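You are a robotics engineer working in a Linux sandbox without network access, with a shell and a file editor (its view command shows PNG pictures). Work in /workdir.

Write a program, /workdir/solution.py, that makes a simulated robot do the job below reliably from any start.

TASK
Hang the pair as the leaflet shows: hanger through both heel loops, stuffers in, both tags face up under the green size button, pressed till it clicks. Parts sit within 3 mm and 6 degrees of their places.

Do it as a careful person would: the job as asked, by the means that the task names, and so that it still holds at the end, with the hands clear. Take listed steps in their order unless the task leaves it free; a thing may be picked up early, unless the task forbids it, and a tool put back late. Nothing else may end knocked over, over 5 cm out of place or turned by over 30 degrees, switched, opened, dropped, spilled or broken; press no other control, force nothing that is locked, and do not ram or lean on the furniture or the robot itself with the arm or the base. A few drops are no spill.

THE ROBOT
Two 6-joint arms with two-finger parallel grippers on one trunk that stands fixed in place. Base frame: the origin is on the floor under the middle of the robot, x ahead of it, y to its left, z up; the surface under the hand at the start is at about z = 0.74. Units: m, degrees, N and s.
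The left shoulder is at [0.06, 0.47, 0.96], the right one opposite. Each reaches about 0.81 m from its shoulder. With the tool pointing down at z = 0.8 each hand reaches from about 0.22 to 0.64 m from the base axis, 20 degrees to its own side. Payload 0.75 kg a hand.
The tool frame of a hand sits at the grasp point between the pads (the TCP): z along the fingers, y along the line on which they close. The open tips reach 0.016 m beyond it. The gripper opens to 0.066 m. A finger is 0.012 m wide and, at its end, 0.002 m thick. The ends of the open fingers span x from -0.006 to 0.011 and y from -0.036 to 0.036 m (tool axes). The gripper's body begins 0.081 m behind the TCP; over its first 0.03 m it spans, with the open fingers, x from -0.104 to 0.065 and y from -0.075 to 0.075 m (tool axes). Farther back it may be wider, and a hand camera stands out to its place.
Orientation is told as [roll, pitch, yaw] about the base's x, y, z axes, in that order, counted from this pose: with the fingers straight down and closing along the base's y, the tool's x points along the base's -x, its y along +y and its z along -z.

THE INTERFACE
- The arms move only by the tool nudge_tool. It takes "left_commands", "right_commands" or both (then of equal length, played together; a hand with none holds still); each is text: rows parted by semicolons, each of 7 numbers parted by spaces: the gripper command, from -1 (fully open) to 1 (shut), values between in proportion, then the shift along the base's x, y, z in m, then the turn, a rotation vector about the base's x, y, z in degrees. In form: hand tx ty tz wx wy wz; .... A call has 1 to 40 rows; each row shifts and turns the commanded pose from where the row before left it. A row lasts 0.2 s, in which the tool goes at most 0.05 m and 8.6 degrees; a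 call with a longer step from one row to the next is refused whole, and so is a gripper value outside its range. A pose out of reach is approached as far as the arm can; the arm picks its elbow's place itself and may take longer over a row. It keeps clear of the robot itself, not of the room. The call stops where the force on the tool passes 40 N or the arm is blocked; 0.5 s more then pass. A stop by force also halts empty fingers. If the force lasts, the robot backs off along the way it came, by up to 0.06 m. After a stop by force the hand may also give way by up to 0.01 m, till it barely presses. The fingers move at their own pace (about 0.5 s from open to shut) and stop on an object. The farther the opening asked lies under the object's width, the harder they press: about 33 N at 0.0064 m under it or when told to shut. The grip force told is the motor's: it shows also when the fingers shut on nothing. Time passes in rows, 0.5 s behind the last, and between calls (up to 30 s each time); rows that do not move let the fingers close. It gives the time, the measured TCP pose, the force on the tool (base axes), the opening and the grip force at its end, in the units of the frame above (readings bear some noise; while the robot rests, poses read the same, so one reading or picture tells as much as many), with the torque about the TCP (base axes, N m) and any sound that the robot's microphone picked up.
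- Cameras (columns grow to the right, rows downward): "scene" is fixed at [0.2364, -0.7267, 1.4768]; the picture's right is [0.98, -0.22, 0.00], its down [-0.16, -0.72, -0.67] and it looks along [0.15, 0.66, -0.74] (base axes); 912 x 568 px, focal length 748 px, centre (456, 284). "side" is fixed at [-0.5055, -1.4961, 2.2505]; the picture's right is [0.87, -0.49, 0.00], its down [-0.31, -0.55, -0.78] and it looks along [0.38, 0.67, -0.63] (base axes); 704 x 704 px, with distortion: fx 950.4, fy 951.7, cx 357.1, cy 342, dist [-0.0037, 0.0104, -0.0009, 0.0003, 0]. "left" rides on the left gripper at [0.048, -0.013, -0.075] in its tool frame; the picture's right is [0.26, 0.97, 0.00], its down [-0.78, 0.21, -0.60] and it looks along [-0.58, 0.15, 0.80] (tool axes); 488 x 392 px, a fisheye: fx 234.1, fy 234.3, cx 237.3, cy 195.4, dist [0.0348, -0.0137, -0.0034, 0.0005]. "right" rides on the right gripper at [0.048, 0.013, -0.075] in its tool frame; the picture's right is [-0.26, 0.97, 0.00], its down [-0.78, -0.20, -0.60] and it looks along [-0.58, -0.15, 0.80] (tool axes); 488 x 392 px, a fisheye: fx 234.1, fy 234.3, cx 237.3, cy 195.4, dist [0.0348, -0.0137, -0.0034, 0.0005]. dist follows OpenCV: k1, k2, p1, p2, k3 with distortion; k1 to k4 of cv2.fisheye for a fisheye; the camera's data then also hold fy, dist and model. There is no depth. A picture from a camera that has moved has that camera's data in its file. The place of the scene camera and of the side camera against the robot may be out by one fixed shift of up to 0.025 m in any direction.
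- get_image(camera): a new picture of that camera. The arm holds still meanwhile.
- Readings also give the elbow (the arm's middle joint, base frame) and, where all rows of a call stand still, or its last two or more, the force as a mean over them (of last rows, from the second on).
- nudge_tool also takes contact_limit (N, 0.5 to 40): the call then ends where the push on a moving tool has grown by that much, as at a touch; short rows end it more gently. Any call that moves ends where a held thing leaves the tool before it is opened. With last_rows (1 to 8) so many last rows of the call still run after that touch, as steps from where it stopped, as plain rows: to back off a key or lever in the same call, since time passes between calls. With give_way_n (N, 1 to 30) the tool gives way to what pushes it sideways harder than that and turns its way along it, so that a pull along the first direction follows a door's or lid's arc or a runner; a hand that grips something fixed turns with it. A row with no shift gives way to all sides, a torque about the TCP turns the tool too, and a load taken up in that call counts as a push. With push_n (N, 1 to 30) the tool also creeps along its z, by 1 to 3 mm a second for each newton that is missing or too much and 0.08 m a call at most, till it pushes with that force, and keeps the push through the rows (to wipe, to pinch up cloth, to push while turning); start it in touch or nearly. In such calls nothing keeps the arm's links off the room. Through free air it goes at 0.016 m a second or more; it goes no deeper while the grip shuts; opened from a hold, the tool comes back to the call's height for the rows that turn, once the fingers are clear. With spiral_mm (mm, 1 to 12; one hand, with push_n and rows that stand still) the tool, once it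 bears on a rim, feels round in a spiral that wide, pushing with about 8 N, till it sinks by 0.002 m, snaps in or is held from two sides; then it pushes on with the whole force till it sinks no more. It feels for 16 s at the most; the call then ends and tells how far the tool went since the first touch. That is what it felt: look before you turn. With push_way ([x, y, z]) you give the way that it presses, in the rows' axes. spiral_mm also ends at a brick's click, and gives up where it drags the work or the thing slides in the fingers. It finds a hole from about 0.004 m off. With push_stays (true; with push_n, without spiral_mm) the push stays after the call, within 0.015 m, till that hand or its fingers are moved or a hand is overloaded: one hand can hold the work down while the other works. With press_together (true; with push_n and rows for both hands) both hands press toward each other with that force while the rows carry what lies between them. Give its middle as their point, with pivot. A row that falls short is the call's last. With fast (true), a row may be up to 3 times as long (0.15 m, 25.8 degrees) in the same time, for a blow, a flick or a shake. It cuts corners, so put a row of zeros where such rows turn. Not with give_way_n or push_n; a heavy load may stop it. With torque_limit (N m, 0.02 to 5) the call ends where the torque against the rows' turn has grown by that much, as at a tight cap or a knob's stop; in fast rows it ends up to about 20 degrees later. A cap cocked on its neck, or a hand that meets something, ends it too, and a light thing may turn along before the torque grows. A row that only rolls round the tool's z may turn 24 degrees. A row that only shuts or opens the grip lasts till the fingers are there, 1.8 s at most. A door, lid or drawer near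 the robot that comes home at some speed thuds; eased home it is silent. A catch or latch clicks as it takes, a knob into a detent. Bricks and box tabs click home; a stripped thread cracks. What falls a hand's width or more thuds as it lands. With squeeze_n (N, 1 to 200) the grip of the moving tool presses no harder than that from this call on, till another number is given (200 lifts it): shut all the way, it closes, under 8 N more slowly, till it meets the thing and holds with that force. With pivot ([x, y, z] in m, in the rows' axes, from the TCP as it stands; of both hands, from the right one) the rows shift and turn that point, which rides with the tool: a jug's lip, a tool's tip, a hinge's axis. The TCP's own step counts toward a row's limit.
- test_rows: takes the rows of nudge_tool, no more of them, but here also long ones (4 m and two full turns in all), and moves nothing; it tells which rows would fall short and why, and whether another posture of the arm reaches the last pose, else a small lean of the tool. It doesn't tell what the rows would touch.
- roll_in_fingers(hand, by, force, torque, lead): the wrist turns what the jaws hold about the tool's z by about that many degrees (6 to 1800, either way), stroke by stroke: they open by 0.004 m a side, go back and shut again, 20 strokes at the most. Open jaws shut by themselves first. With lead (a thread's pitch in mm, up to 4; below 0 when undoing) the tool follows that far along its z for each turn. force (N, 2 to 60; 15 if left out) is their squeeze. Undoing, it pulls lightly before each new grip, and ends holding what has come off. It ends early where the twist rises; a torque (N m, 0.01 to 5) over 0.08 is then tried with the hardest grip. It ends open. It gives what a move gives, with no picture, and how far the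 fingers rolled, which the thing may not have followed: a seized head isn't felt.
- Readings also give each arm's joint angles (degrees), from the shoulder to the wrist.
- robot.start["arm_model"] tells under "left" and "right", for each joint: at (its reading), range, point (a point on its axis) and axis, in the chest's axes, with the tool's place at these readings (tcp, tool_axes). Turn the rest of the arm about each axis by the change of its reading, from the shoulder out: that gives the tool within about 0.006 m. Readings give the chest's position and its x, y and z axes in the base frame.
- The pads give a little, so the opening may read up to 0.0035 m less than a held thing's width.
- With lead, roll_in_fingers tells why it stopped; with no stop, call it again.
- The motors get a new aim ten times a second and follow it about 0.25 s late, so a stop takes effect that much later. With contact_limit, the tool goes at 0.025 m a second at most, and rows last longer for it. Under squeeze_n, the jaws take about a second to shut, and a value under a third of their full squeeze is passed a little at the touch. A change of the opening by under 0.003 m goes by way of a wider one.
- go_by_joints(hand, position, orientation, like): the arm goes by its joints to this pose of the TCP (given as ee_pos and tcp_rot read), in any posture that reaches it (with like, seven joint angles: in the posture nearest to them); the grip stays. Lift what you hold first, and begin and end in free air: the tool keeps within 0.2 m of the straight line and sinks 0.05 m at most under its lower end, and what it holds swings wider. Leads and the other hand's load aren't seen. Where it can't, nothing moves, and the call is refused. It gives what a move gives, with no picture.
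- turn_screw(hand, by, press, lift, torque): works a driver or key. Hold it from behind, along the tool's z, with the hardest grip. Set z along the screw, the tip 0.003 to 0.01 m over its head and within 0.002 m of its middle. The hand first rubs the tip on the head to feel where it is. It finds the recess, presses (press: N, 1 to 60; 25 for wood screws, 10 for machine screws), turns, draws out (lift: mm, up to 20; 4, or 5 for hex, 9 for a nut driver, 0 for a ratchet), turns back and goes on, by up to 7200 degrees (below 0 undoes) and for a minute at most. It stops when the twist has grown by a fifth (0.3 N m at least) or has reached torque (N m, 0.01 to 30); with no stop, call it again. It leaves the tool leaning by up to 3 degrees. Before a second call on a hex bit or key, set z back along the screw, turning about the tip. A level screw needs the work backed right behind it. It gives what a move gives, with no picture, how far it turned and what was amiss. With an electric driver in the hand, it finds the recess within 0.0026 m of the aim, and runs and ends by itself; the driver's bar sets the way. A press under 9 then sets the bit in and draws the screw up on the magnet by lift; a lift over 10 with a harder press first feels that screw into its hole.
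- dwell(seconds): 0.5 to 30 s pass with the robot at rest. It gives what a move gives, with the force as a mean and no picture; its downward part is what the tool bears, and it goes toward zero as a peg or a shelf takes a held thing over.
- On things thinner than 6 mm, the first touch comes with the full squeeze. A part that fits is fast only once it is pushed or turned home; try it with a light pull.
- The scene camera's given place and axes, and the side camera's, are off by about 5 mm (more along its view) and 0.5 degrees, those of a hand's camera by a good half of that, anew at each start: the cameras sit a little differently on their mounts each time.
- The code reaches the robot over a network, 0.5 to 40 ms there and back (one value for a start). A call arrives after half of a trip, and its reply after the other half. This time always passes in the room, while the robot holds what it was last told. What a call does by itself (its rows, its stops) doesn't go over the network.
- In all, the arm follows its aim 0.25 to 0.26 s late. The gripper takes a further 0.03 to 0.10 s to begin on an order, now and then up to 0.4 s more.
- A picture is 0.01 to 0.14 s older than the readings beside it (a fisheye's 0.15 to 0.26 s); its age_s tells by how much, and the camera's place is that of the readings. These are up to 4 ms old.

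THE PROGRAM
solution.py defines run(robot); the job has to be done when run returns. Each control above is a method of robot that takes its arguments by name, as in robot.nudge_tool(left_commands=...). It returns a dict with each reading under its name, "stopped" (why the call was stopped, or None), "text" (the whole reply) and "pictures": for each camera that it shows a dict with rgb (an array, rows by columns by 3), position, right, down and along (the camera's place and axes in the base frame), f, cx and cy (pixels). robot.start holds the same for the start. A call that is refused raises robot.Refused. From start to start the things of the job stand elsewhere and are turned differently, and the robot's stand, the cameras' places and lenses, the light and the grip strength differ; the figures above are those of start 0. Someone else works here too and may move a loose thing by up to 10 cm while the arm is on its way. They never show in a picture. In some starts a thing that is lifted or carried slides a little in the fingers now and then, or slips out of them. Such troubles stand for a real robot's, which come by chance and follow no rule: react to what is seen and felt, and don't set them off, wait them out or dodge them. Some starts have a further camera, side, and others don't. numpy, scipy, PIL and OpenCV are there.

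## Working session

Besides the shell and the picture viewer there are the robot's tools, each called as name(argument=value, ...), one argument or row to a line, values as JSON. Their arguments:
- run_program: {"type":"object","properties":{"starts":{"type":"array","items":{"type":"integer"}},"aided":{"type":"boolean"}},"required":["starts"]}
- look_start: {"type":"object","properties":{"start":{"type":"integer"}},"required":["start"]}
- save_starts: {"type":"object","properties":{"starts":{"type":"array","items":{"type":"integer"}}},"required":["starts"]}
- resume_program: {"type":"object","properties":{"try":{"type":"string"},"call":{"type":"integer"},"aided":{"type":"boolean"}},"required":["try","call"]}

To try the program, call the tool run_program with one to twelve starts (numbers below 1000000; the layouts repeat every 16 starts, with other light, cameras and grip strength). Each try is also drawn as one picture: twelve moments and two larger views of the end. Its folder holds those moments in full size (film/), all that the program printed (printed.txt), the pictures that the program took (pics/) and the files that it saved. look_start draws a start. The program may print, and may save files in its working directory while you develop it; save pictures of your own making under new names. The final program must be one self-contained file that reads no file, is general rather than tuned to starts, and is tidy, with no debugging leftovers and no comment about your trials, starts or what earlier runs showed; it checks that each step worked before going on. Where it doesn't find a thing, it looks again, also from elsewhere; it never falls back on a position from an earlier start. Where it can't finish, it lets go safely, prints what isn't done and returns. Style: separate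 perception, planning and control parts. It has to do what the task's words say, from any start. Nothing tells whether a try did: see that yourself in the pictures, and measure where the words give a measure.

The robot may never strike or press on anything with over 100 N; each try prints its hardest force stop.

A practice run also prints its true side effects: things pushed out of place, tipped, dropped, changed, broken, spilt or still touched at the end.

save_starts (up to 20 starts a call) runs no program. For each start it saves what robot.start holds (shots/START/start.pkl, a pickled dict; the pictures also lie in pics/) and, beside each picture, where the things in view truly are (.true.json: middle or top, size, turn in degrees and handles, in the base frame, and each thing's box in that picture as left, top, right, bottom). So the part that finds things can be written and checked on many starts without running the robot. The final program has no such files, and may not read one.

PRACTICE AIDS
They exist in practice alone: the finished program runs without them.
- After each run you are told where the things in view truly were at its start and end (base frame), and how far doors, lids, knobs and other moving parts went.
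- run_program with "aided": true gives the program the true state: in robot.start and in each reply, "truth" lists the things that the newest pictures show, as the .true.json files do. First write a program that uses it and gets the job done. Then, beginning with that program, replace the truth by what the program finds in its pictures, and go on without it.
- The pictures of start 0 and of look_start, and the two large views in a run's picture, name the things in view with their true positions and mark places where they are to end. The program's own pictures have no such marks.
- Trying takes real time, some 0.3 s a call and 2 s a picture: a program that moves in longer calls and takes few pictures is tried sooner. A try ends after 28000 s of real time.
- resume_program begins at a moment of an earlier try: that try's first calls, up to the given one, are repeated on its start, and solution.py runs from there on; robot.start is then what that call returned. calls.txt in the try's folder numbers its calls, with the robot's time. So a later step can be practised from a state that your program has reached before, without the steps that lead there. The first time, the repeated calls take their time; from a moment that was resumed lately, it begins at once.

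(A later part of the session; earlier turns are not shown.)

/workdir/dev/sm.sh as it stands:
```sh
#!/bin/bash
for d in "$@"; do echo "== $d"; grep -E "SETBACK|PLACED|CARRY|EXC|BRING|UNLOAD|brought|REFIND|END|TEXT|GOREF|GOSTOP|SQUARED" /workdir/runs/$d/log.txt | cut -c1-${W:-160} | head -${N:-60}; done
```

run_program(
  starts=[1013,1014,1015,1016,1017,1018,1019,1020,1021,1022,1023,1024],
)

```text
start 1013: the program ran to its end; ended at 682 s after 480 calls; force stops 1, the hardest at 40 N; side effects: none; picture: runs/034_start1013/film.png
truly, at the start (base frame, m): studded hanger middle [0.407, 0.347, 0.771], turned -97.0 degrees; kraft tag middle [0.403, 0.247, 0.763], turned -97.0 degrees; barcode tag middle [0.395, 0.183, 0.763], turned -97.0 degrees; light blue trainer middle [0.515, -0.291, 0.782], turned 85.0 degrees; pulp stuffer middle [0.439, -0.129, 0.772], turned 74.0 degrees; light blue trainer middle [0.656, 0.035, 0.782], turned -61.0 degrees; pulp stuffer middle [0.445, -0.192, 0.772], turned -86.0 degrees; green size button middle [0.506, -0.124, 0.748], turned -66.0 degrees; shoe strap middle [0.506, -0.291, 0.802], turned to -0.0 degrees (shut 0.0, open 110.0); tag rest middle [0.408, 0.282, 0.751], turned -97.0 degrees; yellow size button middle [0.57, 0.27, 0.748], turned -90.0 degrees
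truly, at the end (base frame, m): studded hanger middle [0.456, 0.001, 0.819], turned -90.0 degrees; kraft tag middle [0.455, 0.02, 0.815], turned -180.0 degrees; barcode tag middle [0.455, -0.019, 0.816], turned 0.0 degrees; light blue trainer middle [0.582, 0.044, 0.782], turned -90.0 degrees; pulp stuffer middle [0.547, 0.042, 0.795], turned 89.0 degrees; light blue trainer middle [0.58, -0.043, 0.782], turned -89.0 degrees; pulp stuffer middle [0.547, -0.041, 0.795], turned -89.0 degrees; green size button middle [0.455, 0.001, 0.825], turned -64.0 degrees; tag rest middle [0.408, 0.282, 0.751], turned -97.0 degrees
truly, parts that move: shoe strap turns from 0 (shut) to 110 (open) degrees: -0 at the start, -0 to -0 on the way, -0 at the end; shoe strap turns from 0 (shut) to 110 (open) degrees: -0 at the start, -0 to -0 on the way, -0 at the end; shoe strap turns from 0 (shut) to 110 (open) degrees: -0 at the start, -0 to -0 on the way, -0 at the end; shoe strap turns from 0 (shut) to 110 (open) degrees: -0 at the start, -0 to -0 on the way, -0 at the end; shoe strap turns from 0 (shut) to 110 (open) degrees: -0 at the start, -0 to -0 on the way, -0 at the end; shoe strap turns from 0 (shut) to 110 (open) degrees: -0 at the start, -0 to -0 on the way, -0 at the end; shoe strap turns from 0 (shut) to 110 (open) degrees: -0 at the start, -0 to -0 on the way, -0 at the end; shoe strap turns from 0 (shut) to 110 (open) degrees: -0 at the start, -0 to -0 on the way, -0 at the end
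The pair is hung.

start 1014: the program ran to its end; ended at 371 s after 258 calls; force stops 0; side effects: none; picture: runs/034_start1014/film.png
truly, at the start (base frame, m): studded hanger middle [0.3, 0.268, 0.771], turned -101.0 degrees; kraft tag middle [0.289, 0.168, 0.763], turned -101.0 degrees; barcode tag middle [0.276, 0.104, 0.763], turned -101.0 degrees; light blue trainer middle [0.296, -0.459, 0.782], turned -135.0 degrees; pulp stuffer middle [0.318, 0.003, 0.772], turned -83.0 degrees; light blue trainer middle [0.347, -0.254, 0.782], turned -74.0 degrees; pulp stuffer middle [0.485, -0.256, 0.772], turned 37.0 degrees; green size button middle [0.387, 0.233, 0.748], turned 85.0 degrees; shoe strap middle [0.356, -0.251, 0.802], turned to -0.0 degrees (shut 0.0, open 110.0); tag rest middle [0.296, 0.202, 0.751], turned -101.0 degrees; yellow size button middle [0.42, 0.17, 0.748], turned -90.0 degrees; red size button middle [0.46, 0.23, 0.748], turned -90.0 degrees; shoe strap middle [0.303, -0.465, 0.802], turned to -0.0 degrees (shut 0.0, open 110.0); leaflet middle [0.67, -0.139, 0.873], turned -103.0 degrees
truly, at the end (base frame, m): studded hanger middle [0.305, -0.1, 0.819], turned -90.0 degrees; kraft tag middle [0.303, -0.08, 0.815], turned 179.0 degrees; barcode tag middle [0.305, -0.12, 0.816], turned 3.0 degrees; light blue trainer middle [0.432, -0.057, 0.782], turned -90.0 degrees; pulp stuffer middle [0.397, -0.056, 0.795], turned -91.0 degrees; light blue trainer middle [0.432, -0.142, 0.782], turned -90.0 degrees; pulp stuffer middle [0.397, -0.144, 0.795], turned 89.0 degrees; green size button middle [0.303, -0.1, 0.825], turned 143.0 degrees; tag rest middle [0.296, 0.202, 0.751], turned -101.0 degrees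; yellow size button middle [0.42, 0.17, 0.748], turned -90.0 degrees; shoe strap middle [0.441, -0.143, 0.802], turned to -0.0 degrees (shut 0.0, open 110.0); red size button middle [0.46, 0.23, 0.748], turned -90.0 degrees
truly, parts that move: shoe strap turns from 0 (shut) to 110 (open) degrees: -0 at the start, -0 to -0 on the way, -0 at the end; shoe strap turns from 0 (shut) to 110 (open) degrees: -0 at the start, -0 to -0 on the way, -0 at the end; shoe strap turns from 0 (shut) to 110 (open) degrees: -0 at the start, -0 to -0 on the way, -0 at the end; shoe strap turns from 0 (shut) to 110 (open) degrees: -0 at the start, -0 to -0 on the way, -0 at the end; shoe strap turns from 0 (shut) to 110 (open) degrees: -0 at the start, -0 to -0 on the way, -0 at the end; shoe strap turns from 0 (shut) to 110 (open) degrees: -0 at the start, -0 to -0 on the way, -0 at the end; shoe strap turns from 0 (shut) to 110 (open) degrees: -0 at the start, -0 to -0 on the way, -0 at the end; shoe strap turns from 0 (shut) to 110 (open) degrees: -0 at the start, -0 to -0 on the way, -0 at the end
The pair is hung.

start 1015: the program ran to its end; ended at 478 s after 332 calls; force stops 0; side effects: none; picture: runs/034_start1015/film.png
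truly, at the start (base frame, m): studded hanger middle [0.309, 0.47, 0.771], turned -101.0 degrees; kraft tag middle [0.299, 0.37, 0.763], turned -101.0 degrees; barcode tag middle [0.288, 0.306, 0.763], turned -101.0 degrees; light blue trainer middle [0.503, -0.214, 0.782], turned -97.0 degrees; pulp stuffer middle [0.31, -0.057, 0.772], turned 23.0 degrees; light blue trainer middle [0.517, -0.041, 0.782], turned -153.0 degrees; pulp stuffer middle [0.381, -0.311, 0.772], turned -45.0 degrees; green size button middle [0.306, 0.149, 0.748], turned 10.0 degrees; shoe strap middle [0.521, -0.049, 0.802], turned to -0.0 degrees (shut 0.0, open 110.0); shoe strap middle [0.513, -0.215, 0.802], turned to -0.0 degrees (shut 0.0, open 110.0); tag rest middle [0.306, 0.404, 0.751], turned -101.0 degrees; yellow size button middle [0.47, 0.32, 0.748], turned -90.0 degrees; red size button middle [0.51, 0.38, 0.748], turned -90.0 degrees
truly, at the end (base frame, m): studded hanger middle [0.356, 0.049, 0.819], turned -90.0 degrees; kraft tag middle [0.354, 0.069, 0.815], turned -179.0 degrees; barcode tag middle [0.355, 0.03, 0.816], turned 0.0 degrees; light blue trainer middle [0.481, 0.094, 0.782], turned -90.0 degrees; pulp stuffer middle [0.448, 0.095, 0.795], turned 91.0 degrees; light blue trainer middle [0.483, 0.006, 0.782], turned -89.0 degrees; pulp stuffer middle [0.448, 0.008, 0.795], turned 90.0 degrees; green size button middle [0.355, 0.049, 0.825], turned 10.0 degrees; tag rest middle [0.306, 0.404, 0.751], turned -101.0 degrees
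truly, parts that move: shoe strap turns from 0 (shut) to 110 (open) degrees: -0 at the start, -0 to -0 on the way, -0 at the end; shoe strap turns from 0 (shut) to 110 (open) degrees: -0 at the start, -0 to -0 on the way, -0 at the end; shoe strap turns from 0 (shut) to 110 (open) degrees: -0 at the start, -0 to -0 on the way, -0 at the end; shoe strap turns from 0 (shut) to 110 (open) degrees: -0 at the start, -0 to -0 on the way, -0 at the end; shoe strap turns from 0 (shut) to 110 (open) degrees: -0 at the start, -0 to -0 on the way, -0 at the end; shoe strap turns from 0 (shut) to 110 (open) degrees: -0 at the start, -0 to -0 on the way, -0 at the end; shoe strap turns from 0 (shut) to 110 (open) degrees: -0 at the start, -0 to -0 on the way, -0 at the end; shoe strap turns from 0 (shut) to 110 (open) degrees: -0 at the start, -0 to -0 on the way, -0 at the end
The pair is hung.

start 1016: the program ran to its end; ended at 429 s after 295 calls; force stops 0; side effects: none; picture: runs/034_start1016/film.png
truly, at the start (base frame, m): studded hanger middle [0.33, 0.369, 0.771], turned -88.0 degrees; kraft tag middle [0.342, 0.27, 0.763], turned -88.0 degrees; barcode tag middle [0.344, 0.205, 0.763], turned -88.0 degrees; light blue trainer middle [0.527, -0.42, 0.782], turned -2.0 degrees; pulp stuffer middle [0.44, -0.185, 0.772], turned -142.0 degrees; light blue trainer middle [0.267, -0.192, 0.782], turned -150.0 degrees; pulp stuffer middle [0.447, -0.394, 0.772], turned 60.0 degrees; green size button middle [0.306, 0.126, 0.748], turned -69.0 degrees; shoe strap middle [0.272, -0.2, 0.802], turned to -0.0 degrees (shut 0.0, open 110.0); yellow size button middle [0.42, 0.22, 0.748], turned -90.0 degrees; tag rest middle [0.341, 0.305,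 0.751], turned -88.0 degrees; red size button middle [0.46, 0.28, 0.748], turned -90.0 degrees; leaflet middle [0.7, -0.083, 0.873], turned -97.0 degrees
truly, at the end (base frame, m): studded hanger middle [0.306, -0.051, 0.819], turned -89.0 degrees; kraft tag middle [0.304, -0.031, 0.815], turned -179.0 degrees; barcode tag middle [0.304, -0.07, 0.816], turned 0.0 degrees; light blue trainer middle [0.432, -0.006, 0.782], turned -90.0 degrees; pulp stuffer middle [0.397, -0.094, 0.795], turned -92.0 degrees; light blue trainer middle [0.432, -0.092, 0.782], turned -90.0 degrees; pulp stuffer middle [0.397, -0.006, 0.795], turned 90.0 degrees; green size button middle [0.304, -0.051, 0.825], turned -22.0 degrees; tag rest middle [0.341, 0.305, 0.751], turned -88.0 degrees; yellow size button middle [0.42, 0.22, 0.748], turned -90.0 degrees; shoe strap middle [0.441, -0.092, 0.802], turned to -0.0 degrees (shut 0.0, open 110.0)
truly, parts that move: shoe strap turns from 0 (shut) to 110 (open) degrees: -0 at the start, -0 to -0 on the way, -0 at the end; shoe strap turns from 0 (shut) to 110 (open) degrees: -0 at the start, -0 to -0 on the way, -0 at the end; shoe strap turns from 0 (shut) to 110 (open) degrees: -0 at the start, -0 to -0 on the way, -0 at the end; shoe strap turns from 0 (shut) to 110 (open) degrees: -0 at the start, -0 to -0 on the way, -0 at the end; shoe strap turns from 0 (shut) to 110 (open) degrees: -0 at the start, -0 to -0 on the way, -0 at the end; shoe strap turns from 0 (shut) to 110 (open) degrees: -0 at the start, -0 to -0 on the way, -0 at the end; shoe strap turns from 0 (shut) to 110 (open) degrees: -0 at the start, -0 to -0 on the way, -0 at the end; shoe strap turns from 0 (shut) to 110 (open) degrees: -0 at the start, -0 to -0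 on the way, -0 at the end
The pair is hung.

start 1017: the program ran to its end; ended at 515 s after 336 calls; force stops 0; side effects: none; picture: runs/034_start1017/film.png
truly, at the start (base frame, m): studded hanger middle [0.375, 0.263, 0.771], turned -92.0 degrees; kraft tag middle [0.38, 0.163, 0.763], turned -92.0 degrees; barcode tag middle [0.378, 0.098, 0.763], turned -92.0 degrees; light blue trainer middle [0.609, -0.344, 0.782], turned -124.0 degrees; pulp stuffer middle [0.394, 0.027, 0.772], turned -70.0 degrees; light blue trainer middle [0.529, -0.091, 0.782], turned -14.0 degrees; pulp stuffer middle [0.549, -0.48, 0.772], turned -27.0 degrees; green size button middle [0.422, -0.159, 0.748], turned -59.0 degrees; tag rest middle [0.382, 0.198, 0.751], turned -92.0 degrees; yellow size button middle [0.52, 0.22, 0.748], turned -90.0 degrees; shoe strap middle [0.532, -0.082, 0.802], turned to -0.0 degrees (shut 0.0, open 110.0); red size button middle [0.56, 0.28, 0.748], turned -90.0 degrees; shoe strap middle [0.617, -0.349, 0.802], turned to -0.0 degrees (shut 0.0, open 110.0)
truly, at the end (base frame, m): studded hanger middle [0.406, -0.05, 0.819], turned -90.0 degrees; kraft tag middle [0.405, -0.03, 0.815], turned 179.0 degrees; barcode tag middle [0.405, -0.071, 0.816], turned 0.0 degrees; light blue trainer middle [0.533, -0.007, 0.782], turned -90.0 degrees; pulp stuffer middle [0.498, -0.094, 0.795], turned -89.0 degrees; light blue trainer middle [0.532, -0.093, 0.782], turned -89.0 degrees; pulp stuffer middle [0.498, -0.007, 0.795], turned -90.0 degrees; green size button middle [0.404, -0.05, 0.825], turned -57.0 degrees; tag rest middle [0.382, 0.198, 0.751], turned -92.0 degrees
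truly, parts that move: shoe strap turns from 0 (shut) to 110 (open) degrees: -0 at the start, -0 to -0 on the way, -0 at the end; shoe strap turns from 0 (shut) to 110 (open) degrees: -0 at the start, -0 to -0 on the way, -0 at the end; shoe strap turns from 0 (shut) to 110 (open) degrees: -0 at the start, -0 to -0 on the way, -0 at the end; shoe strap turns from 0 (shut) to 110 (open) degrees: -0 at the start, -0 to -0 on the way, -0 at the end; shoe strap turns from 0 (shut) to 110 (open) degrees: -0 at the start, -0 to -0 on the way, -0 at the end; shoe strap turns from 0 (shut) to 110 (open) degrees: -0 at the start, -0 to -0 on the way, -0 at the end; shoe strap turns from 0 (shut) to 110 (open) degrees: -0 at the start, -0 to -0 on the way, -0 at the end; shoe strap turns from 0 (shut) to 110 (open) degrees: -0 at the start, -0 to -0 on the way, -0 at the end
The pair is hung.

start 1018: the program ran to its end; ended at 459 s after 307 calls; force stops 0; side effects: none; picture: runs/034_start1018/film.png
truly, at the start (base frame, m): studded hanger middle [0.352, 0.333, 0.771], turned -86.0 degrees; kraft tag middle [0.369, 0.234, 0.763], turned -86.0 degrees; barcode tag middle [0.374, 0.169, 0.763], turned -86.0 degrees; light blue trainer middle [0.52, -0.419, 0.782], turned -41.0 degrees; pulp stuffer middle [0.341, -0.311, 0.772], turned -10.0 degrees; light blue trainer middle [0.521, -0.207, 0.782], turned -157.0 degrees; pulp stuffer middle [0.31, -0.196, 0.772], turned -107.0 degrees; green size button middle [0.394, 0.076, 0.748], turned 32.0 degrees; tag rest middle [0.366, 0.269, 0.751], turned -86.0 degrees; shoe strap middle [0.524, -0.216, 0.802], turned to -0.0 degrees (shut 0.0, open 110.0); yellow size button middle [0.52, 0.22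, 0.748], turned -90.0 degrees
truly, at the end (base frame, m): studded hanger middle [0.406, -0.051, 0.819], turned -90.0 degrees; kraft tag middle [0.405, -0.03, 0.815], turned 178.0 degrees; barcode tag middle [0.404, -0.071, 0.816], turned 0.0 degrees; light blue trainer middle [0.532, -0.006, 0.782], turned -89.0 degrees; pulp stuffer middle [0.497, -0.005, 0.795], turned -89.0 degrees; light blue trainer middle [0.532, -0.094, 0.782], turned -89.0 degrees; pulp stuffer middle [0.498, -0.092, 0.795], turned -91.0 degrees; green size button middle [0.404, -0.051, 0.825], turned -15.0 degrees; tag rest middle [0.366, 0.269, 0.751], turned -86.0 degrees
truly, parts that move: shoe strap turns from 0 (shut) to 110 (open) degrees: -0 at the start, -0 to -0 on the way, -0 at the end; shoe strap turns from 0 (shut) to 110 (open) degrees: -0 at the start, -0 to -0 on the way, -0 at the end; shoe strap turns from 0 (shut) to 110 (open) degrees: -0 at the start, -0 to -0 on the way, -0 at the end; shoe strap turns from 0 (shut) to 110 (open) degrees: -0 at the start, -0 to -0 on the way, -0 at the end; shoe strap turns from 0 (shut) to 110 (open) degrees: -0 at the start, -0 to -0 on the way, -0 at the end; shoe strap turns from 0 (shut) to 110 (open) degrees: -0 at the start, -0 to -0 on the way, -0 at the end; shoe strap turns from 0 (shut) to 110 (open) degrees: -0 at the start, -0 to -0 on the way, -0 at the end; shoe strap turns from 0 (shut) to 110 (open) degrees: -0 at the start, -0 to -0 on the way, -0 at the end
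The pair is hung.

start 1019: the program ran to its end; ended at 1142 s after 494 calls; force stops 0; side effects: none; picture: runs/034_start1019/film.png
truly, at the start (base frame, m): studded hanger middle [0.363, 0.286, 0.771], turned -87.0 degrees; kraft tag middle [0.378, 0.187, 0.763], turned -87.0 degrees; barcode tag middle [0.382, 0.122, 0.763], turned -87.0 degrees; light blue trainer middle [0.476, -0.396, 0.782], turned -151.0 degrees; pulp stuffer middle [0.316, -0.022, 0.772], turned 121.0 degrees; light blue trainer middle [0.559, -0.127, 0.782], turned 41.0 degrees; pulp stuffer middle [0.408, -0.228, 0.772], turned 25.0 degrees; green size button middle [0.428, -0.107, 0.748], turned -78.0 degrees; tag rest middle [0.376, 0.222, 0.751], turned -87.0 degrees; yellow size button middle [0.47, 0.17, 0.748], turned -90.0 degrees; red size button middle [0.51, 0.23, 0.748], turned -90.0 degrees; shoe strap middle [0.553, -0.119, 0.802], turned to -0.0 degrees (shut 0.0, open 110.0); shoe strap middle [0.481, -0.404, 0.802], turned to -0.0 degrees (shut 0.0, open 110.0)
truly, at the end (base frame, m): studded hanger middle [0.438, -0.125, 0.763], turned 35.0 degrees; kraft tag middle [0.378, 0.187, 0.763], turned -87.0 degrees; barcode tag middle [0.382, 0.122, 0.763], turned -87.0 degrees; light blue trainer middle [0.482, -0.058, 0.782], turned -90.0 degrees; pulp stuffer middle [0.316, -0.022, 0.772], turned 121.0 degrees; light blue trainer middle [0.443, -0.207, 0.773], turned -2.0 degrees; pulp stuffer middle [0.333, -0.218, 0.772], turned -1.0 degrees; green size button middle [0.483, -0.253, 0.748], turned -95.0 degrees; tag rest middle [0.376, 0.222, 0.751], turned -87.0 degrees; shoe strap middle [0.451, -0.228, 0.774], turned to -0.0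 degrees (shut 0.0, open 110.0)
truly, parts that move: shoe strap turns from 0 (shut) to 110 (open) degrees: -0 at the start, -0 to -0 on the way, -0 at the end; shoe strap turns from 0 (shut) to 110 (open) degrees: -0 at the start, -0 to -0 on the way, -0 at the end; shoe strap turns from 0 (shut) to 110 (open) degrees: -0 at the start, -0 to -0 on the way, -0 at the end; shoe strap turns from 0 (shut) to 110 (open) degrees: -0 at the start, -0 to -0 on the way, -0 at the end; shoe strap turns from 0 (shut) to 110 (open) degrees: -0 at the start, -0 to -0 on the way, -0 at the end; shoe strap turns from 0 (shut) to 110 (open) degrees: -0 at the start, -0 to -0 on the way, -0 at the end; shoe strap turns from 0 (shut) to 110 (open) degrees: -0 at the start, -0 to -0 on the way, -0 at the end; shoe strap turns from 0 (shut) to 110 (open) degrees: -0 at the start, -0 to -0 on the way, -0 at the end
Not done: hanger, left shoe, right shoe, stuffer, stuffer, kraft tag, barcode tag, green button

start 1020: the program ran to its end; ended at 550 s after 387 calls; force stops 0; side effects: none; picture: runs/034_start1020/film.png
truly, at the start (base frame, m): studded hanger middle [0.37, 0.199, 0.771], turned -93.0 degrees; kraft tag middle [0.373, 0.098, 0.763], turned -93.0 degrees; barcode tag middle [0.369, 0.033, 0.763], turned -93.0 degrees; light blue trainer middle [0.463, -0.571, 0.782], turned -91.0 degrees; pulp stuffer middle [0.319, -0.16, 0.772], turned -74.0 degrees; light blue trainer middle [0.411, -0.328, 0.782], turned -71.0 degrees; pulp stuffer middle [0.577, -0.193, 0.772], turned 158.0 degrees; green size button middle [0.397, -0.057, 0.748], turned 164.0 degrees; shoe strap middle [0.42, -0.325, 0.802], turned to -0.0 degrees (shut 0.0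, open 110.0); tag rest middle [0.375, 0.133, 0.751], turned -93.0 degrees; yellow size button middle [0.52, 0.07, 0.748], turned -90.0 degrees; red size button middle [0.56, 0.13, 0.748], turned -90.0 degrees; shoe strap middle [0.472, -0.57, 0.802], turned to -0.0 degrees (shut 0.0, open 110.0); leaflet middle [0.751, -0.108, 0.873], turned -81.0 degrees
truly, at the end (base frame, m): studded hanger middle [0.406, -0.2, 0.819], turned -90.0 degrees; kraft tag middle [0.405, -0.18, 0.815], turned 180.0 degrees; barcode tag middle [0.404, -0.219, 0.816], turned -1.0 degrees; light blue trainer middle [0.532, -0.157, 0.782], turned -90.0 degrees; pulp stuffer middle [0.498, -0.156, 0.795], turned -89.0 degrees; light blue trainer middle [0.531, -0.242, 0.782], turned -90.0 degrees; pulp stuffer middle [0.497, -0.241, 0.795], turned -91.0 degrees; green size button middle [0.405, -0.2, 0.825], turned -163.0 degrees; tag rest middle [0.375, 0.133, 0.751], turned -93.0 degrees
truly, parts that move: shoe strap turns from 0 (shut) to 110 (open) degrees: -0 at the start, -0 to -0 on the way, -0 at the end; shoe strap turns from 0 (shut) to 110 (open) degrees: -0 at the start, -0 to -0 on the way, -0 at the end; shoe strap turns from 0 (shut) to 110 (open) degrees: -0 at the start, -0 to -0 on the way, -0 at the end; shoe strap turns from 0 (shut) to 110 (open) degrees: -0 at the start, -0 to -0 on the way, -0 at the end; shoe strap turns from 0 (shut) to 110 (open) degrees: -0 at the start, -0 to -0 on the way, -0 at the end; shoe strap turns from 0 (shut) to 110 (open) degrees: -0 at the start, -0 to -0 on the way, -0 at the end; shoe strap turns from 0 (shut) to 110 (open) degrees: -0 at the start, -0 to -0 on the way, -0 at the end; shoe strap turns from 0 (shut) to 110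 (open) degrees: -0 at the start, -0 to -0 on the way, -0 at the end
The pair is hung.

start 1021: the program ran to its end; ended at 538 s after 360 calls; force stops 0; side effects: none; picture: runs/034_start1021/film.png
truly, at the start (base frame, m): studded hanger middle [0.4, 0.249, 0.771], turned -109.0 degrees; kraft tag middle [0.376, 0.152, 0.763], turned -109.0 degrees; barcode tag middle [0.354, 0.09, 0.763], turned -109.0 degrees; light blue trainer middle [0.543, -0.084, 0.782], turned 20.0 degrees; pulp stuffer middle [0.594, -0.326, 0.772], turned 7.0 degrees; light blue trainer middle [0.397, -0.308, 0.782], turned -93.0 degrees; pulp stuffer middle [0.386, -0.472, 0.772], turned -180.0 degrees; green size button middle [0.601, 0.278, 0.748], turned 95.0 degrees; shoe strap middle [0.406, -0.309, 0.802], turned to -0.0 degrees (shut 0.0, open 110.0); tag rest middle [0.387, 0.185, 0.751], turned -109.0 degrees; shoe strap middle [0.539, -0.075, 0.802], turned to -0.0 degrees (shut 0.0, open 110.0); yellow size button middle [0.52, 0.17, 0.748], turned -90.0 degrees; red size button middle [0.56, 0.23, 0.748], turned -90.0 degrees; leaflet middle [0.755, -0.135, 0.873], turned -95.0 degrees
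truly, at the end (base frame, m): studded hanger middle [0.406, -0.101, 0.819], turned -89.0 degrees; kraft tag middle [0.405, -0.081, 0.815], turned -179.0 degrees; barcode tag middle [0.406, -0.121, 0.816], turned 3.0 degrees; light blue trainer middle [0.532, -0.056, 0.782], turned -89.0 degrees; pulp stuffer middle [0.497, -0.142, 0.795], turned -91.0 degrees; light blue trainer middle [0.531, -0.143, 0.782], turned -91.0 degrees; pulp stuffer middle [0.497, -0.058, 0.795], turned -89.0 degrees; green size button middle [0.404, -0.101, 0.825], turned 108.0 degrees; tag rest middle [0.387, 0.185, 0.751], turned -109.0 degrees
truly, parts that move: shoe strap turns from 0 (shut) to 110 (open) degrees: -0 at the start, -0 to -0 on the way, -0 at the end; shoe strap turns from 0 (shut) to 110 (open) degrees: -0 at the start, -0 to -0 on the way, -0 at the end; shoe strap turns from 0 (shut) to 110 (open) degrees: -0 at the start, -0 to -0 on the way, -0 at the end; shoe strap turns from 0 (shut) to 110 (open) degrees: -0 at the start, -0 to -0 on the way, -0 at the end; shoe strap turns from 0 (shut) to 110 (open) degrees: -0 at the start, -0 to -0 on the way, -0 at the end; shoe strap turns from 0 (shut) to 110 (open) degrees: -0 at the start, -0 to -0 on the way, -0 at the end; shoe strap turns from 0 (shut) to 110 (open) degrees: -0 at the start, -0 to -0 on the way, -0 at the end; shoe strap turns from 0 (shut) to 110 (open) degrees: -0 at the start, -0 to -0 on the way, -0 at the end
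The pair is hung.

start 1022: the program ran to its end; ended at 474 s after 325 calls; force stops 0; side effects: none; picture: runs/034_start1022/film.png
truly, at the start (base frame, m): studded hanger middle [0.354, 0.127, 0.771], turned -95.0 degrees; kraft tag middle [0.354, 0.027, 0.763], turned -95.0 degrees; barcode tag middle [0.348, -0.038, 0.763], turned -95.0 degrees; light blue trainer middle [0.555, -0.525, 0.782], turned -75.0 degrees; pulp stuffer middle [0.544, -0.038, 0.772], turned 25.0 degrees; light blue trainer middle [0.495, -0.405, 0.782], turned 88.0 degrees; pulp stuffer middle [0.358, -0.34, 0.772], turned -49.0 degrees; green size button middle [0.479, -0.12, 0.748], turned -49.0 degrees; tag rest middle [0.357, 0.062, 0.751], turned -95.0 degrees; yellow size button middle [0.52, 0.12, 0.748], turned -90.0 degrees; shoe strap middle [0.485, -0.404, 0.802], turned to -0.0 degrees (shut 0.0, open 110.0); red size button middle [0.56, 0.18, 0.748], turned -90.0 degrees; shoe strap middle [0.564, -0.523, 0.802], turned to -0.0 degrees (shut 0.0, open 110.0)
truly, at the end (base frame, m): studded hanger middle [0.406, -0.149, 0.819], turned -91.0 degrees; kraft tag middle [0.405, -0.13, 0.815], turned 180.0 degrees; barcode tag middle [0.405, -0.169, 0.816], turned 0.0 degrees; light blue trainer middle [0.53, -0.108, 0.782], turned -90.0 degrees; pulp stuffer middle [0.496, -0.191, 0.795], turned -91.0 degrees; light blue trainer middle [0.531, -0.193, 0.782], turned -89.0 degrees; pulp stuffer middle [0.495, -0.106, 0.795], turned 90.0 degrees; green size button middle [0.404, -0.149, 0.825], turned -66.0 degrees; tag rest middle [0.357, 0.062, 0.751], turned -95.0 degrees
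truly, parts that move: shoe strap turns from 0 (shut) to 110 (open) degrees: -0 at the start, -0 to -0 on the way, -0 at the end; shoe strap turns from 0 (shut) to 110 (open) degrees: -0 at the start, -0 to -0 on the way, -0 at the end; shoe strap turns from 0 (shut) to 110 (open) degrees: -0 at the start, -0 to -0 on the way, -0 at the end; shoe strap turns from 0 (shut) to 110 (open) degrees: -0 at the start, -0 to -0 on the way, -0 at the end; shoe strap turns from 0 (shut) to 110 (open) degrees: -0 at the start, -0 to -0 on the way, -0 at the end; shoe strap turns from 0 (shut) to 110 (open) degrees: -0 at the start, -0 to -0 on the way, -0 at the end; shoe strap turns from 0 (shut) to 110 (open) degrees: -0 at the start, -0 to -0 on the way, -0 at the end; shoe strap turns from 0 (shut) to 110 (open) degrees: -0 at the start, -0 to -0 on the way, -0 at the end
The pair is hung.

start 1023: the program ran to its end; ended at 749 s after 536 calls; force stops 0; side effects: none; picture: runs/034_start1023/film.png
truly, at the start (base frame, m): studded hanger middle [0.425, 0.331, 0.771], turned -101.0 degrees; kraft tag middle [0.414, 0.231, 0.763], turned -101.0 degrees; barcode tag middle [0.401, 0.167, 0.763], turned -101.0 degrees; light blue trainer middle [0.47, -0.47, 0.782], turned -109.0 degrees; pulp stuffer middle [0.446, -0.225, 0.772], turned 59.0 degrees; light blue trainer middle [0.57, -0.257, 0.782], turned -169.0 degrees; pulp stuffer middle [0.42, -0.155, 0.772], turned -62.0 degrees; green size button middle [0.519, -0.037, 0.748], turned -175.0 degrees; shoe strap middle [0.571, -0.266, 0.802], turned to -0.0 degrees (shut 0.0, open 110.0); tag rest middle [0.421, 0.265, 0.751], turned -101.0 degrees; shoe strap middle [0.479, -0.473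, 0.802], turned to -0.0 degrees (shut 0.0, open 110.0); yellow size button middle [0.57, 0.22, 0.748], turned -90.0 degrees
truly, at the end (base frame, m): studded hanger middle [0.456, -0.05, 0.819], turned -90.0 degrees; kraft tag middle [0.454, -0.03, 0.815], turned -179.0 degrees; barcode tag middle [0.455, -0.07, 0.816], turned 1.0 degrees; light blue trainer middle [0.58, -0.007, 0.782], turned -90.0 degrees; pulp stuffer middle [0.545, -0.006, 0.795], turned 92.0 degrees; light blue trainer middle [0.582, -0.093, 0.782], turned -90.0 degrees; pulp stuffer middle [0.547, -0.091, 0.795], turned -89.0 degrees; green size button middle [0.454, -0.05, 0.825], turned -164.0 degrees; tag rest middle [0.421, 0.265, 0.751], turned -101.0 degrees
truly, parts that move: shoe strap turns from 0 (shut) to 110 (open) degrees: -0 at the start, -0 to -0 on the way, -0 at the end; shoe strap turns from 0 (shut) to 110 (open) degrees: -0 at the start, -0 to -0 on the way, -0 at the end; shoe strap turns from 0 (shut) to 110 (open) degrees: -0 at the start, -0 to -0 on the way, -0 at the end; shoe strap turns from 0 (shut) to 110 (open) degrees: -0 at the start, -0 to -0 on the way, -0 at the end; shoe strap turns from 0 (shut) to 110 (open) degrees: -0 at the start, -0 to -0 on the way, -0 at the end; shoe strap turns from 0 (shut) to 110 (open) degrees: -0 at the start, -0 to -0 on the way, -0 at the end; shoe strap turns from 0 (shut) to 110 (open) degrees: -0 at the start, -0 to -0 on the way, -0 at the end; shoe strap turns from 0 (shut) to 110 (open) degrees: -0 at the start, -0 to -0 on the way, -0 at the end
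The pair is hung.

start 1024: the program ran to its end; ended at 480 s after 339 calls; force stops 0; side effects: none; picture: runs/034_start1024/film.png
truly, at the start (base frame, m): studded hanger middle [0.297, 0.316, 0.771], turned -97.0 degrees; kraft tag middle [0.294, 0.216, 0.763], turned -97.0 degrees; barcode tag middle [0.285, 0.152, 0.763], turned -97.0 degrees; light blue trainer middle [0.358, -0.362, 0.782], turned 13.0 degrees; pulp stuffer middle [0.355, -0.174, 0.772], turned 108.0 degrees; light blue trainer middle [0.47, 0.087, 0.782], turned 1.0 degrees; pulp stuffer middle [0.251, -0.248, 0.772], turned -116.0 degrees; green size button middle [0.201, 0.334, 0.748], turned -103.0 degrees; shoe strap middle [0.47, 0.096, 0.802], turned to -0.0 degrees (shut 0.0, open 110.0); yellow size button middle [0.42, 0.22, 0.748], turned -90.0 degrees; tag rest middle [0.298, 0.251, 0.751], turned -97.0 degrees; shoe strap middle [0.356, -0.353, 0.802], turned to -0.0 degrees (shut 0.0, open 110.0); red size button middle [0.46, 0.28, 0.748], turned -90.0 degrees; leaflet middle [0.714, -0.053, 0.873], turned -82.0 degrees
truly, at the end (base frame, m): studded hanger middle [0.306, -0.05, 0.819], turned -90.0 degrees; kraft tag middle [0.304, -0.03, 0.815], turned 177.0 degrees; barcode tag middle [0.303, -0.071, 0.816], turned 0.0 degrees; light blue trainer middle [0.431, -0.005, 0.782], turned -90.0 degrees; pulp stuffer middle [0.398, -0.005, 0.795], turned 90.0 degrees; light blue trainer middle [0.432, -0.093, 0.782], turned -90.0 degrees; pulp stuffer middle [0.397, -0.093, 0.795], turned -91.0 degrees; green size button middle [0.304, -0.05, 0.825], turned 14.0 degrees; tag rest middle [0.298, 0.251, 0.751], turned -97.0 degrees; shoe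 strap middle [0.442, -0.093, 0.802], turned to -0.0 degrees (shut 0.0, open 110.0); yellow size button middle [0.42, 0.22, 0.748], turned -90.0 degrees
truly, parts that move: shoe strap turns from 0 (shut) to 110 (open) degrees: -0 at the start, -0 to -0 on the way, -0 at the end; shoe strap turns from 0 (shut) to 110 (open) degrees: -0 at the start, -0 to -0 on the way, -0 at the end; shoe strap turns from 0 (shut) to 110 (open) degrees: -0 at the start, -0 to -0 on the way, -0 at the end; shoe strap turns from 0 (shut) to 110 (open) degrees: -0 at the start, -0 to -0 on the way, -0 at the end; shoe strap turns from 0 (shut) to 110 (open) degrees: -0 at the start, -0 to -0 on the way, -0 at the end; shoe strap turns from 0 (shut) to 110 (open) degrees: -0 at the start, -0 to -0 on the way, -0 at the end; shoe strap turns from 0 (shut) to 110 (open) degrees: -0 at the start, -0 to -0 on the way, -0 at the end; shoe strap turns from 0 (shut) to 110 (open) degrees: -0 at the start, -0 to -0 on the way, -0 at the end
The pair is hung.
```

```bash
cd /workdir; grep -h END runs/034_*/log.txt | cut -c1-80; N=45 W=170 dev/sm.sh 034_start1019
```

```text
 682.0 END cpu 80 pics 166 calls 480 rss ['246020']
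 370.8 END cpu 43 pics 98 calls 258 rss ['246272']
 477.7 END cpu 60 pics 128 calls 332 rss ['260644']
 428.4 END cpu 51 pics 109 calls 295 rss ['262388']
 514.3 END cpu 61 pics 122 calls 336 rss ['254780']
 458.5 END cpu 65 pics 116 calls 307 rss ['263004']
1142.0 END cpu 455 pics 198 calls 494 rss ['284468']
 549.2 END cpu 62 pics 152 calls 387 rss ['246120']
 537.5 END cpu 60 pics 124 calls 360 rss ['248492']
 473.7 END cpu 48 pics 120 calls 325 rss ['246436']
 748.4 END cpu 88 pics 183 calls 536 rss ['245904']
 479.5 END cpu 60 pics 130 calls 339 rss ['265580']
== 034_start1019
  19.0 CARRY hanger left final tip [-28.   0.   9.] lean 30b roll 0 cost 3.4 from [388. 295. 762.] 3 to [379. -93. 810.] -0 call 9
  51.0   brought hanger 0.8 mm 0.2 0.3 deg [-0.12  0.39  0.8 ] el 69
  54.0 PLACED hanger 0.4 mm 0.2 0.3 deg [-0.21  0.25 -0.32]
  54.0 CARRY right shoe right aside tip [64.  0. 48.] lean 14c roll 10 cost 6.5 from [ 610. -185.  740.] 132 to [ 335. -215.  740.] -113 call 33
  96.2   brought right shoe 1.6 mm 0.1 0.1 deg [-0.57 -0.19  1.55] el 129
 100.8 PLACED right shoe 1.4 mm 0.1 0.5 deg [-0.75 -0.98  0.16]
 100.8 CARRY green button right aside tip [0. 0. 7.] lean 10b roll 0 cost 2.7 from [ 427. -104.  740.] 1 to [ 485. -250.  740.] -15 call 58
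 131.8   brought green button 0.4 mm 0.0 0.3 deg [-0.12 -0.09  0.4 ] el 77
 134.8 PLACED green button 0.2 mm 0.0 0.4 deg [-0.12  0.11  0.04]
 134.8 CARRY left shoe right final tip [64.  0. 48.] lean 20b roll 0 cost 2.1 from [ 437. -322.  740.] -60 to [401. -54. 740.] 0 call 83
 144.6 SETBACK left shoe : the left shoe has moved
 153.4 CARRY left shoe right final tip [64.  0. 48.] lean 20b roll 0 cost 2.3 from [ 399. -284.  740.] -60 to [401. -54. 740.] 0 call 90
 195.6   brought left shoe 1.7 mm 0.3 0.2 deg [-0.13  0.4   1.38] el 68
 199.7 PLACED left shoe 0.3 mm 0.5 0.5 deg [ 0.2  -0.35 -0.63]
 199.7 CARRY stuffer right aside tip [ 0.  0. 52.] lean 0b roll 0 cost 0.7 from [ 409. -225.  740.] 115 to [ 410. -250.  740.] 158 call 123
 222.4   brought stuffer 4.9 mm 0.2 0.3 deg [-0.09 -0.15  4.9 ] el 105
 225.7 PLACED stuffer 0.7 mm 0.5 0.5 deg [ 0.12 -0.39  0.05]
 225.7 CARRY right shoe right final tip [64.  0. 48.] lean 5b roll 0 cost 0.6 from [ 337. -214.  741.] -113 to [ 401. -139.  740.] 0 call 144
 265.1   brought right shoe 1.3 mm 0.1 0.4 deg [ 0.09 -0.16  0.8 ] el 78
 268.9 PLACED right shoe 0.4 mm 0.1 0.4 deg [ 0.02 -0.36 -0.38]
 268.9 CARRY stuffer right final tip [ 0.  0. 52.] lean 20b roll 0 cost 1.4 from [ 410. -250.  740.] 157 to [447. -54. 763.] -180 call 172
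 305.1   brought stuffer 3.0 mm 0.2 0.4 deg [ 0.35 -0.26  2.96] el 70
 308.4 PLACED stuffer 1.6 mm 0.4 0.7 deg [-1.   -1.    0.29]
 308.4 CARRY stuffer right final tip [ 0.  0. 52.] lean 20b roll 0 cost 2.1 from [447. -52. 763.] 180 to [447. -53. 763.] -180 call 204
 325.5   brought stuffer 4.3 mm 0.2 1.7 deg [-1.58 -1.25  4.18] el 72
 339.1   brought stuffer 3.6 mm 0.4 0.9 deg [-2.42 -0.64  2.98] el 69
 344.8   brought stuffer 3.1 mm 0.6 1.7 deg [-2.34  0.45  2.74] el 69
 351.0   brought stuffer 2.7 mm 0.6 1.6 deg [-1.72 -0.36  2.48] el 70
 354.3 PLACED stuffer 4.3 mm 0.4 0.3 deg [0.18 4.12 0.43]
 354.3 CARRY left shoe right final tip [48.  0. 48.] lean 15b roll 0 cost 3.5 from [394. -59. 739.] 2 to [400. -54. 740.] 0 call 246
 397.0   brought left shoe 1.8 mm 0.1 0.0 deg [-0.13  0.06  1.84] el 69
 401.3 PLACED left shoe 0.7 mm 1.2 0.4 deg [-0.28  1.94 -0.2 ]
 553.2 CARRY stuffer right aside tip [ 0.  0. 52.] lean 15b roll 0 cost 2.4 from [448. -55. 764.] 180 to [ 335. -215.  740.] 90 call 325
 595.2   brought stuffer 3.6 mm 0.3 0.2 deg [0.02 1.24 3.46] el 103
 599.0 PLACED stuffer 1.1 mm 0.1 0.1 deg [0.35 0.98 0.08]
 599.0 CARRY left shoe right aside tip [64.  0. 48.] lean 15b roll 0 cost 4.6 from [400. -53. 740.] -0 to [ 285. -250.  740.] -90 call 352
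 609.5 SETBACK hanger : the hanger has moved
 789.6 SETBACK hanger : no hand can bring the hanger
 962.1 SETBACK hanger : no hand can bring the hanger
1129.1 SETBACK hanger : no hand can bring the hanger
1142.0 END cpu 455 pics 198 calls 494 rss ['284468']
```

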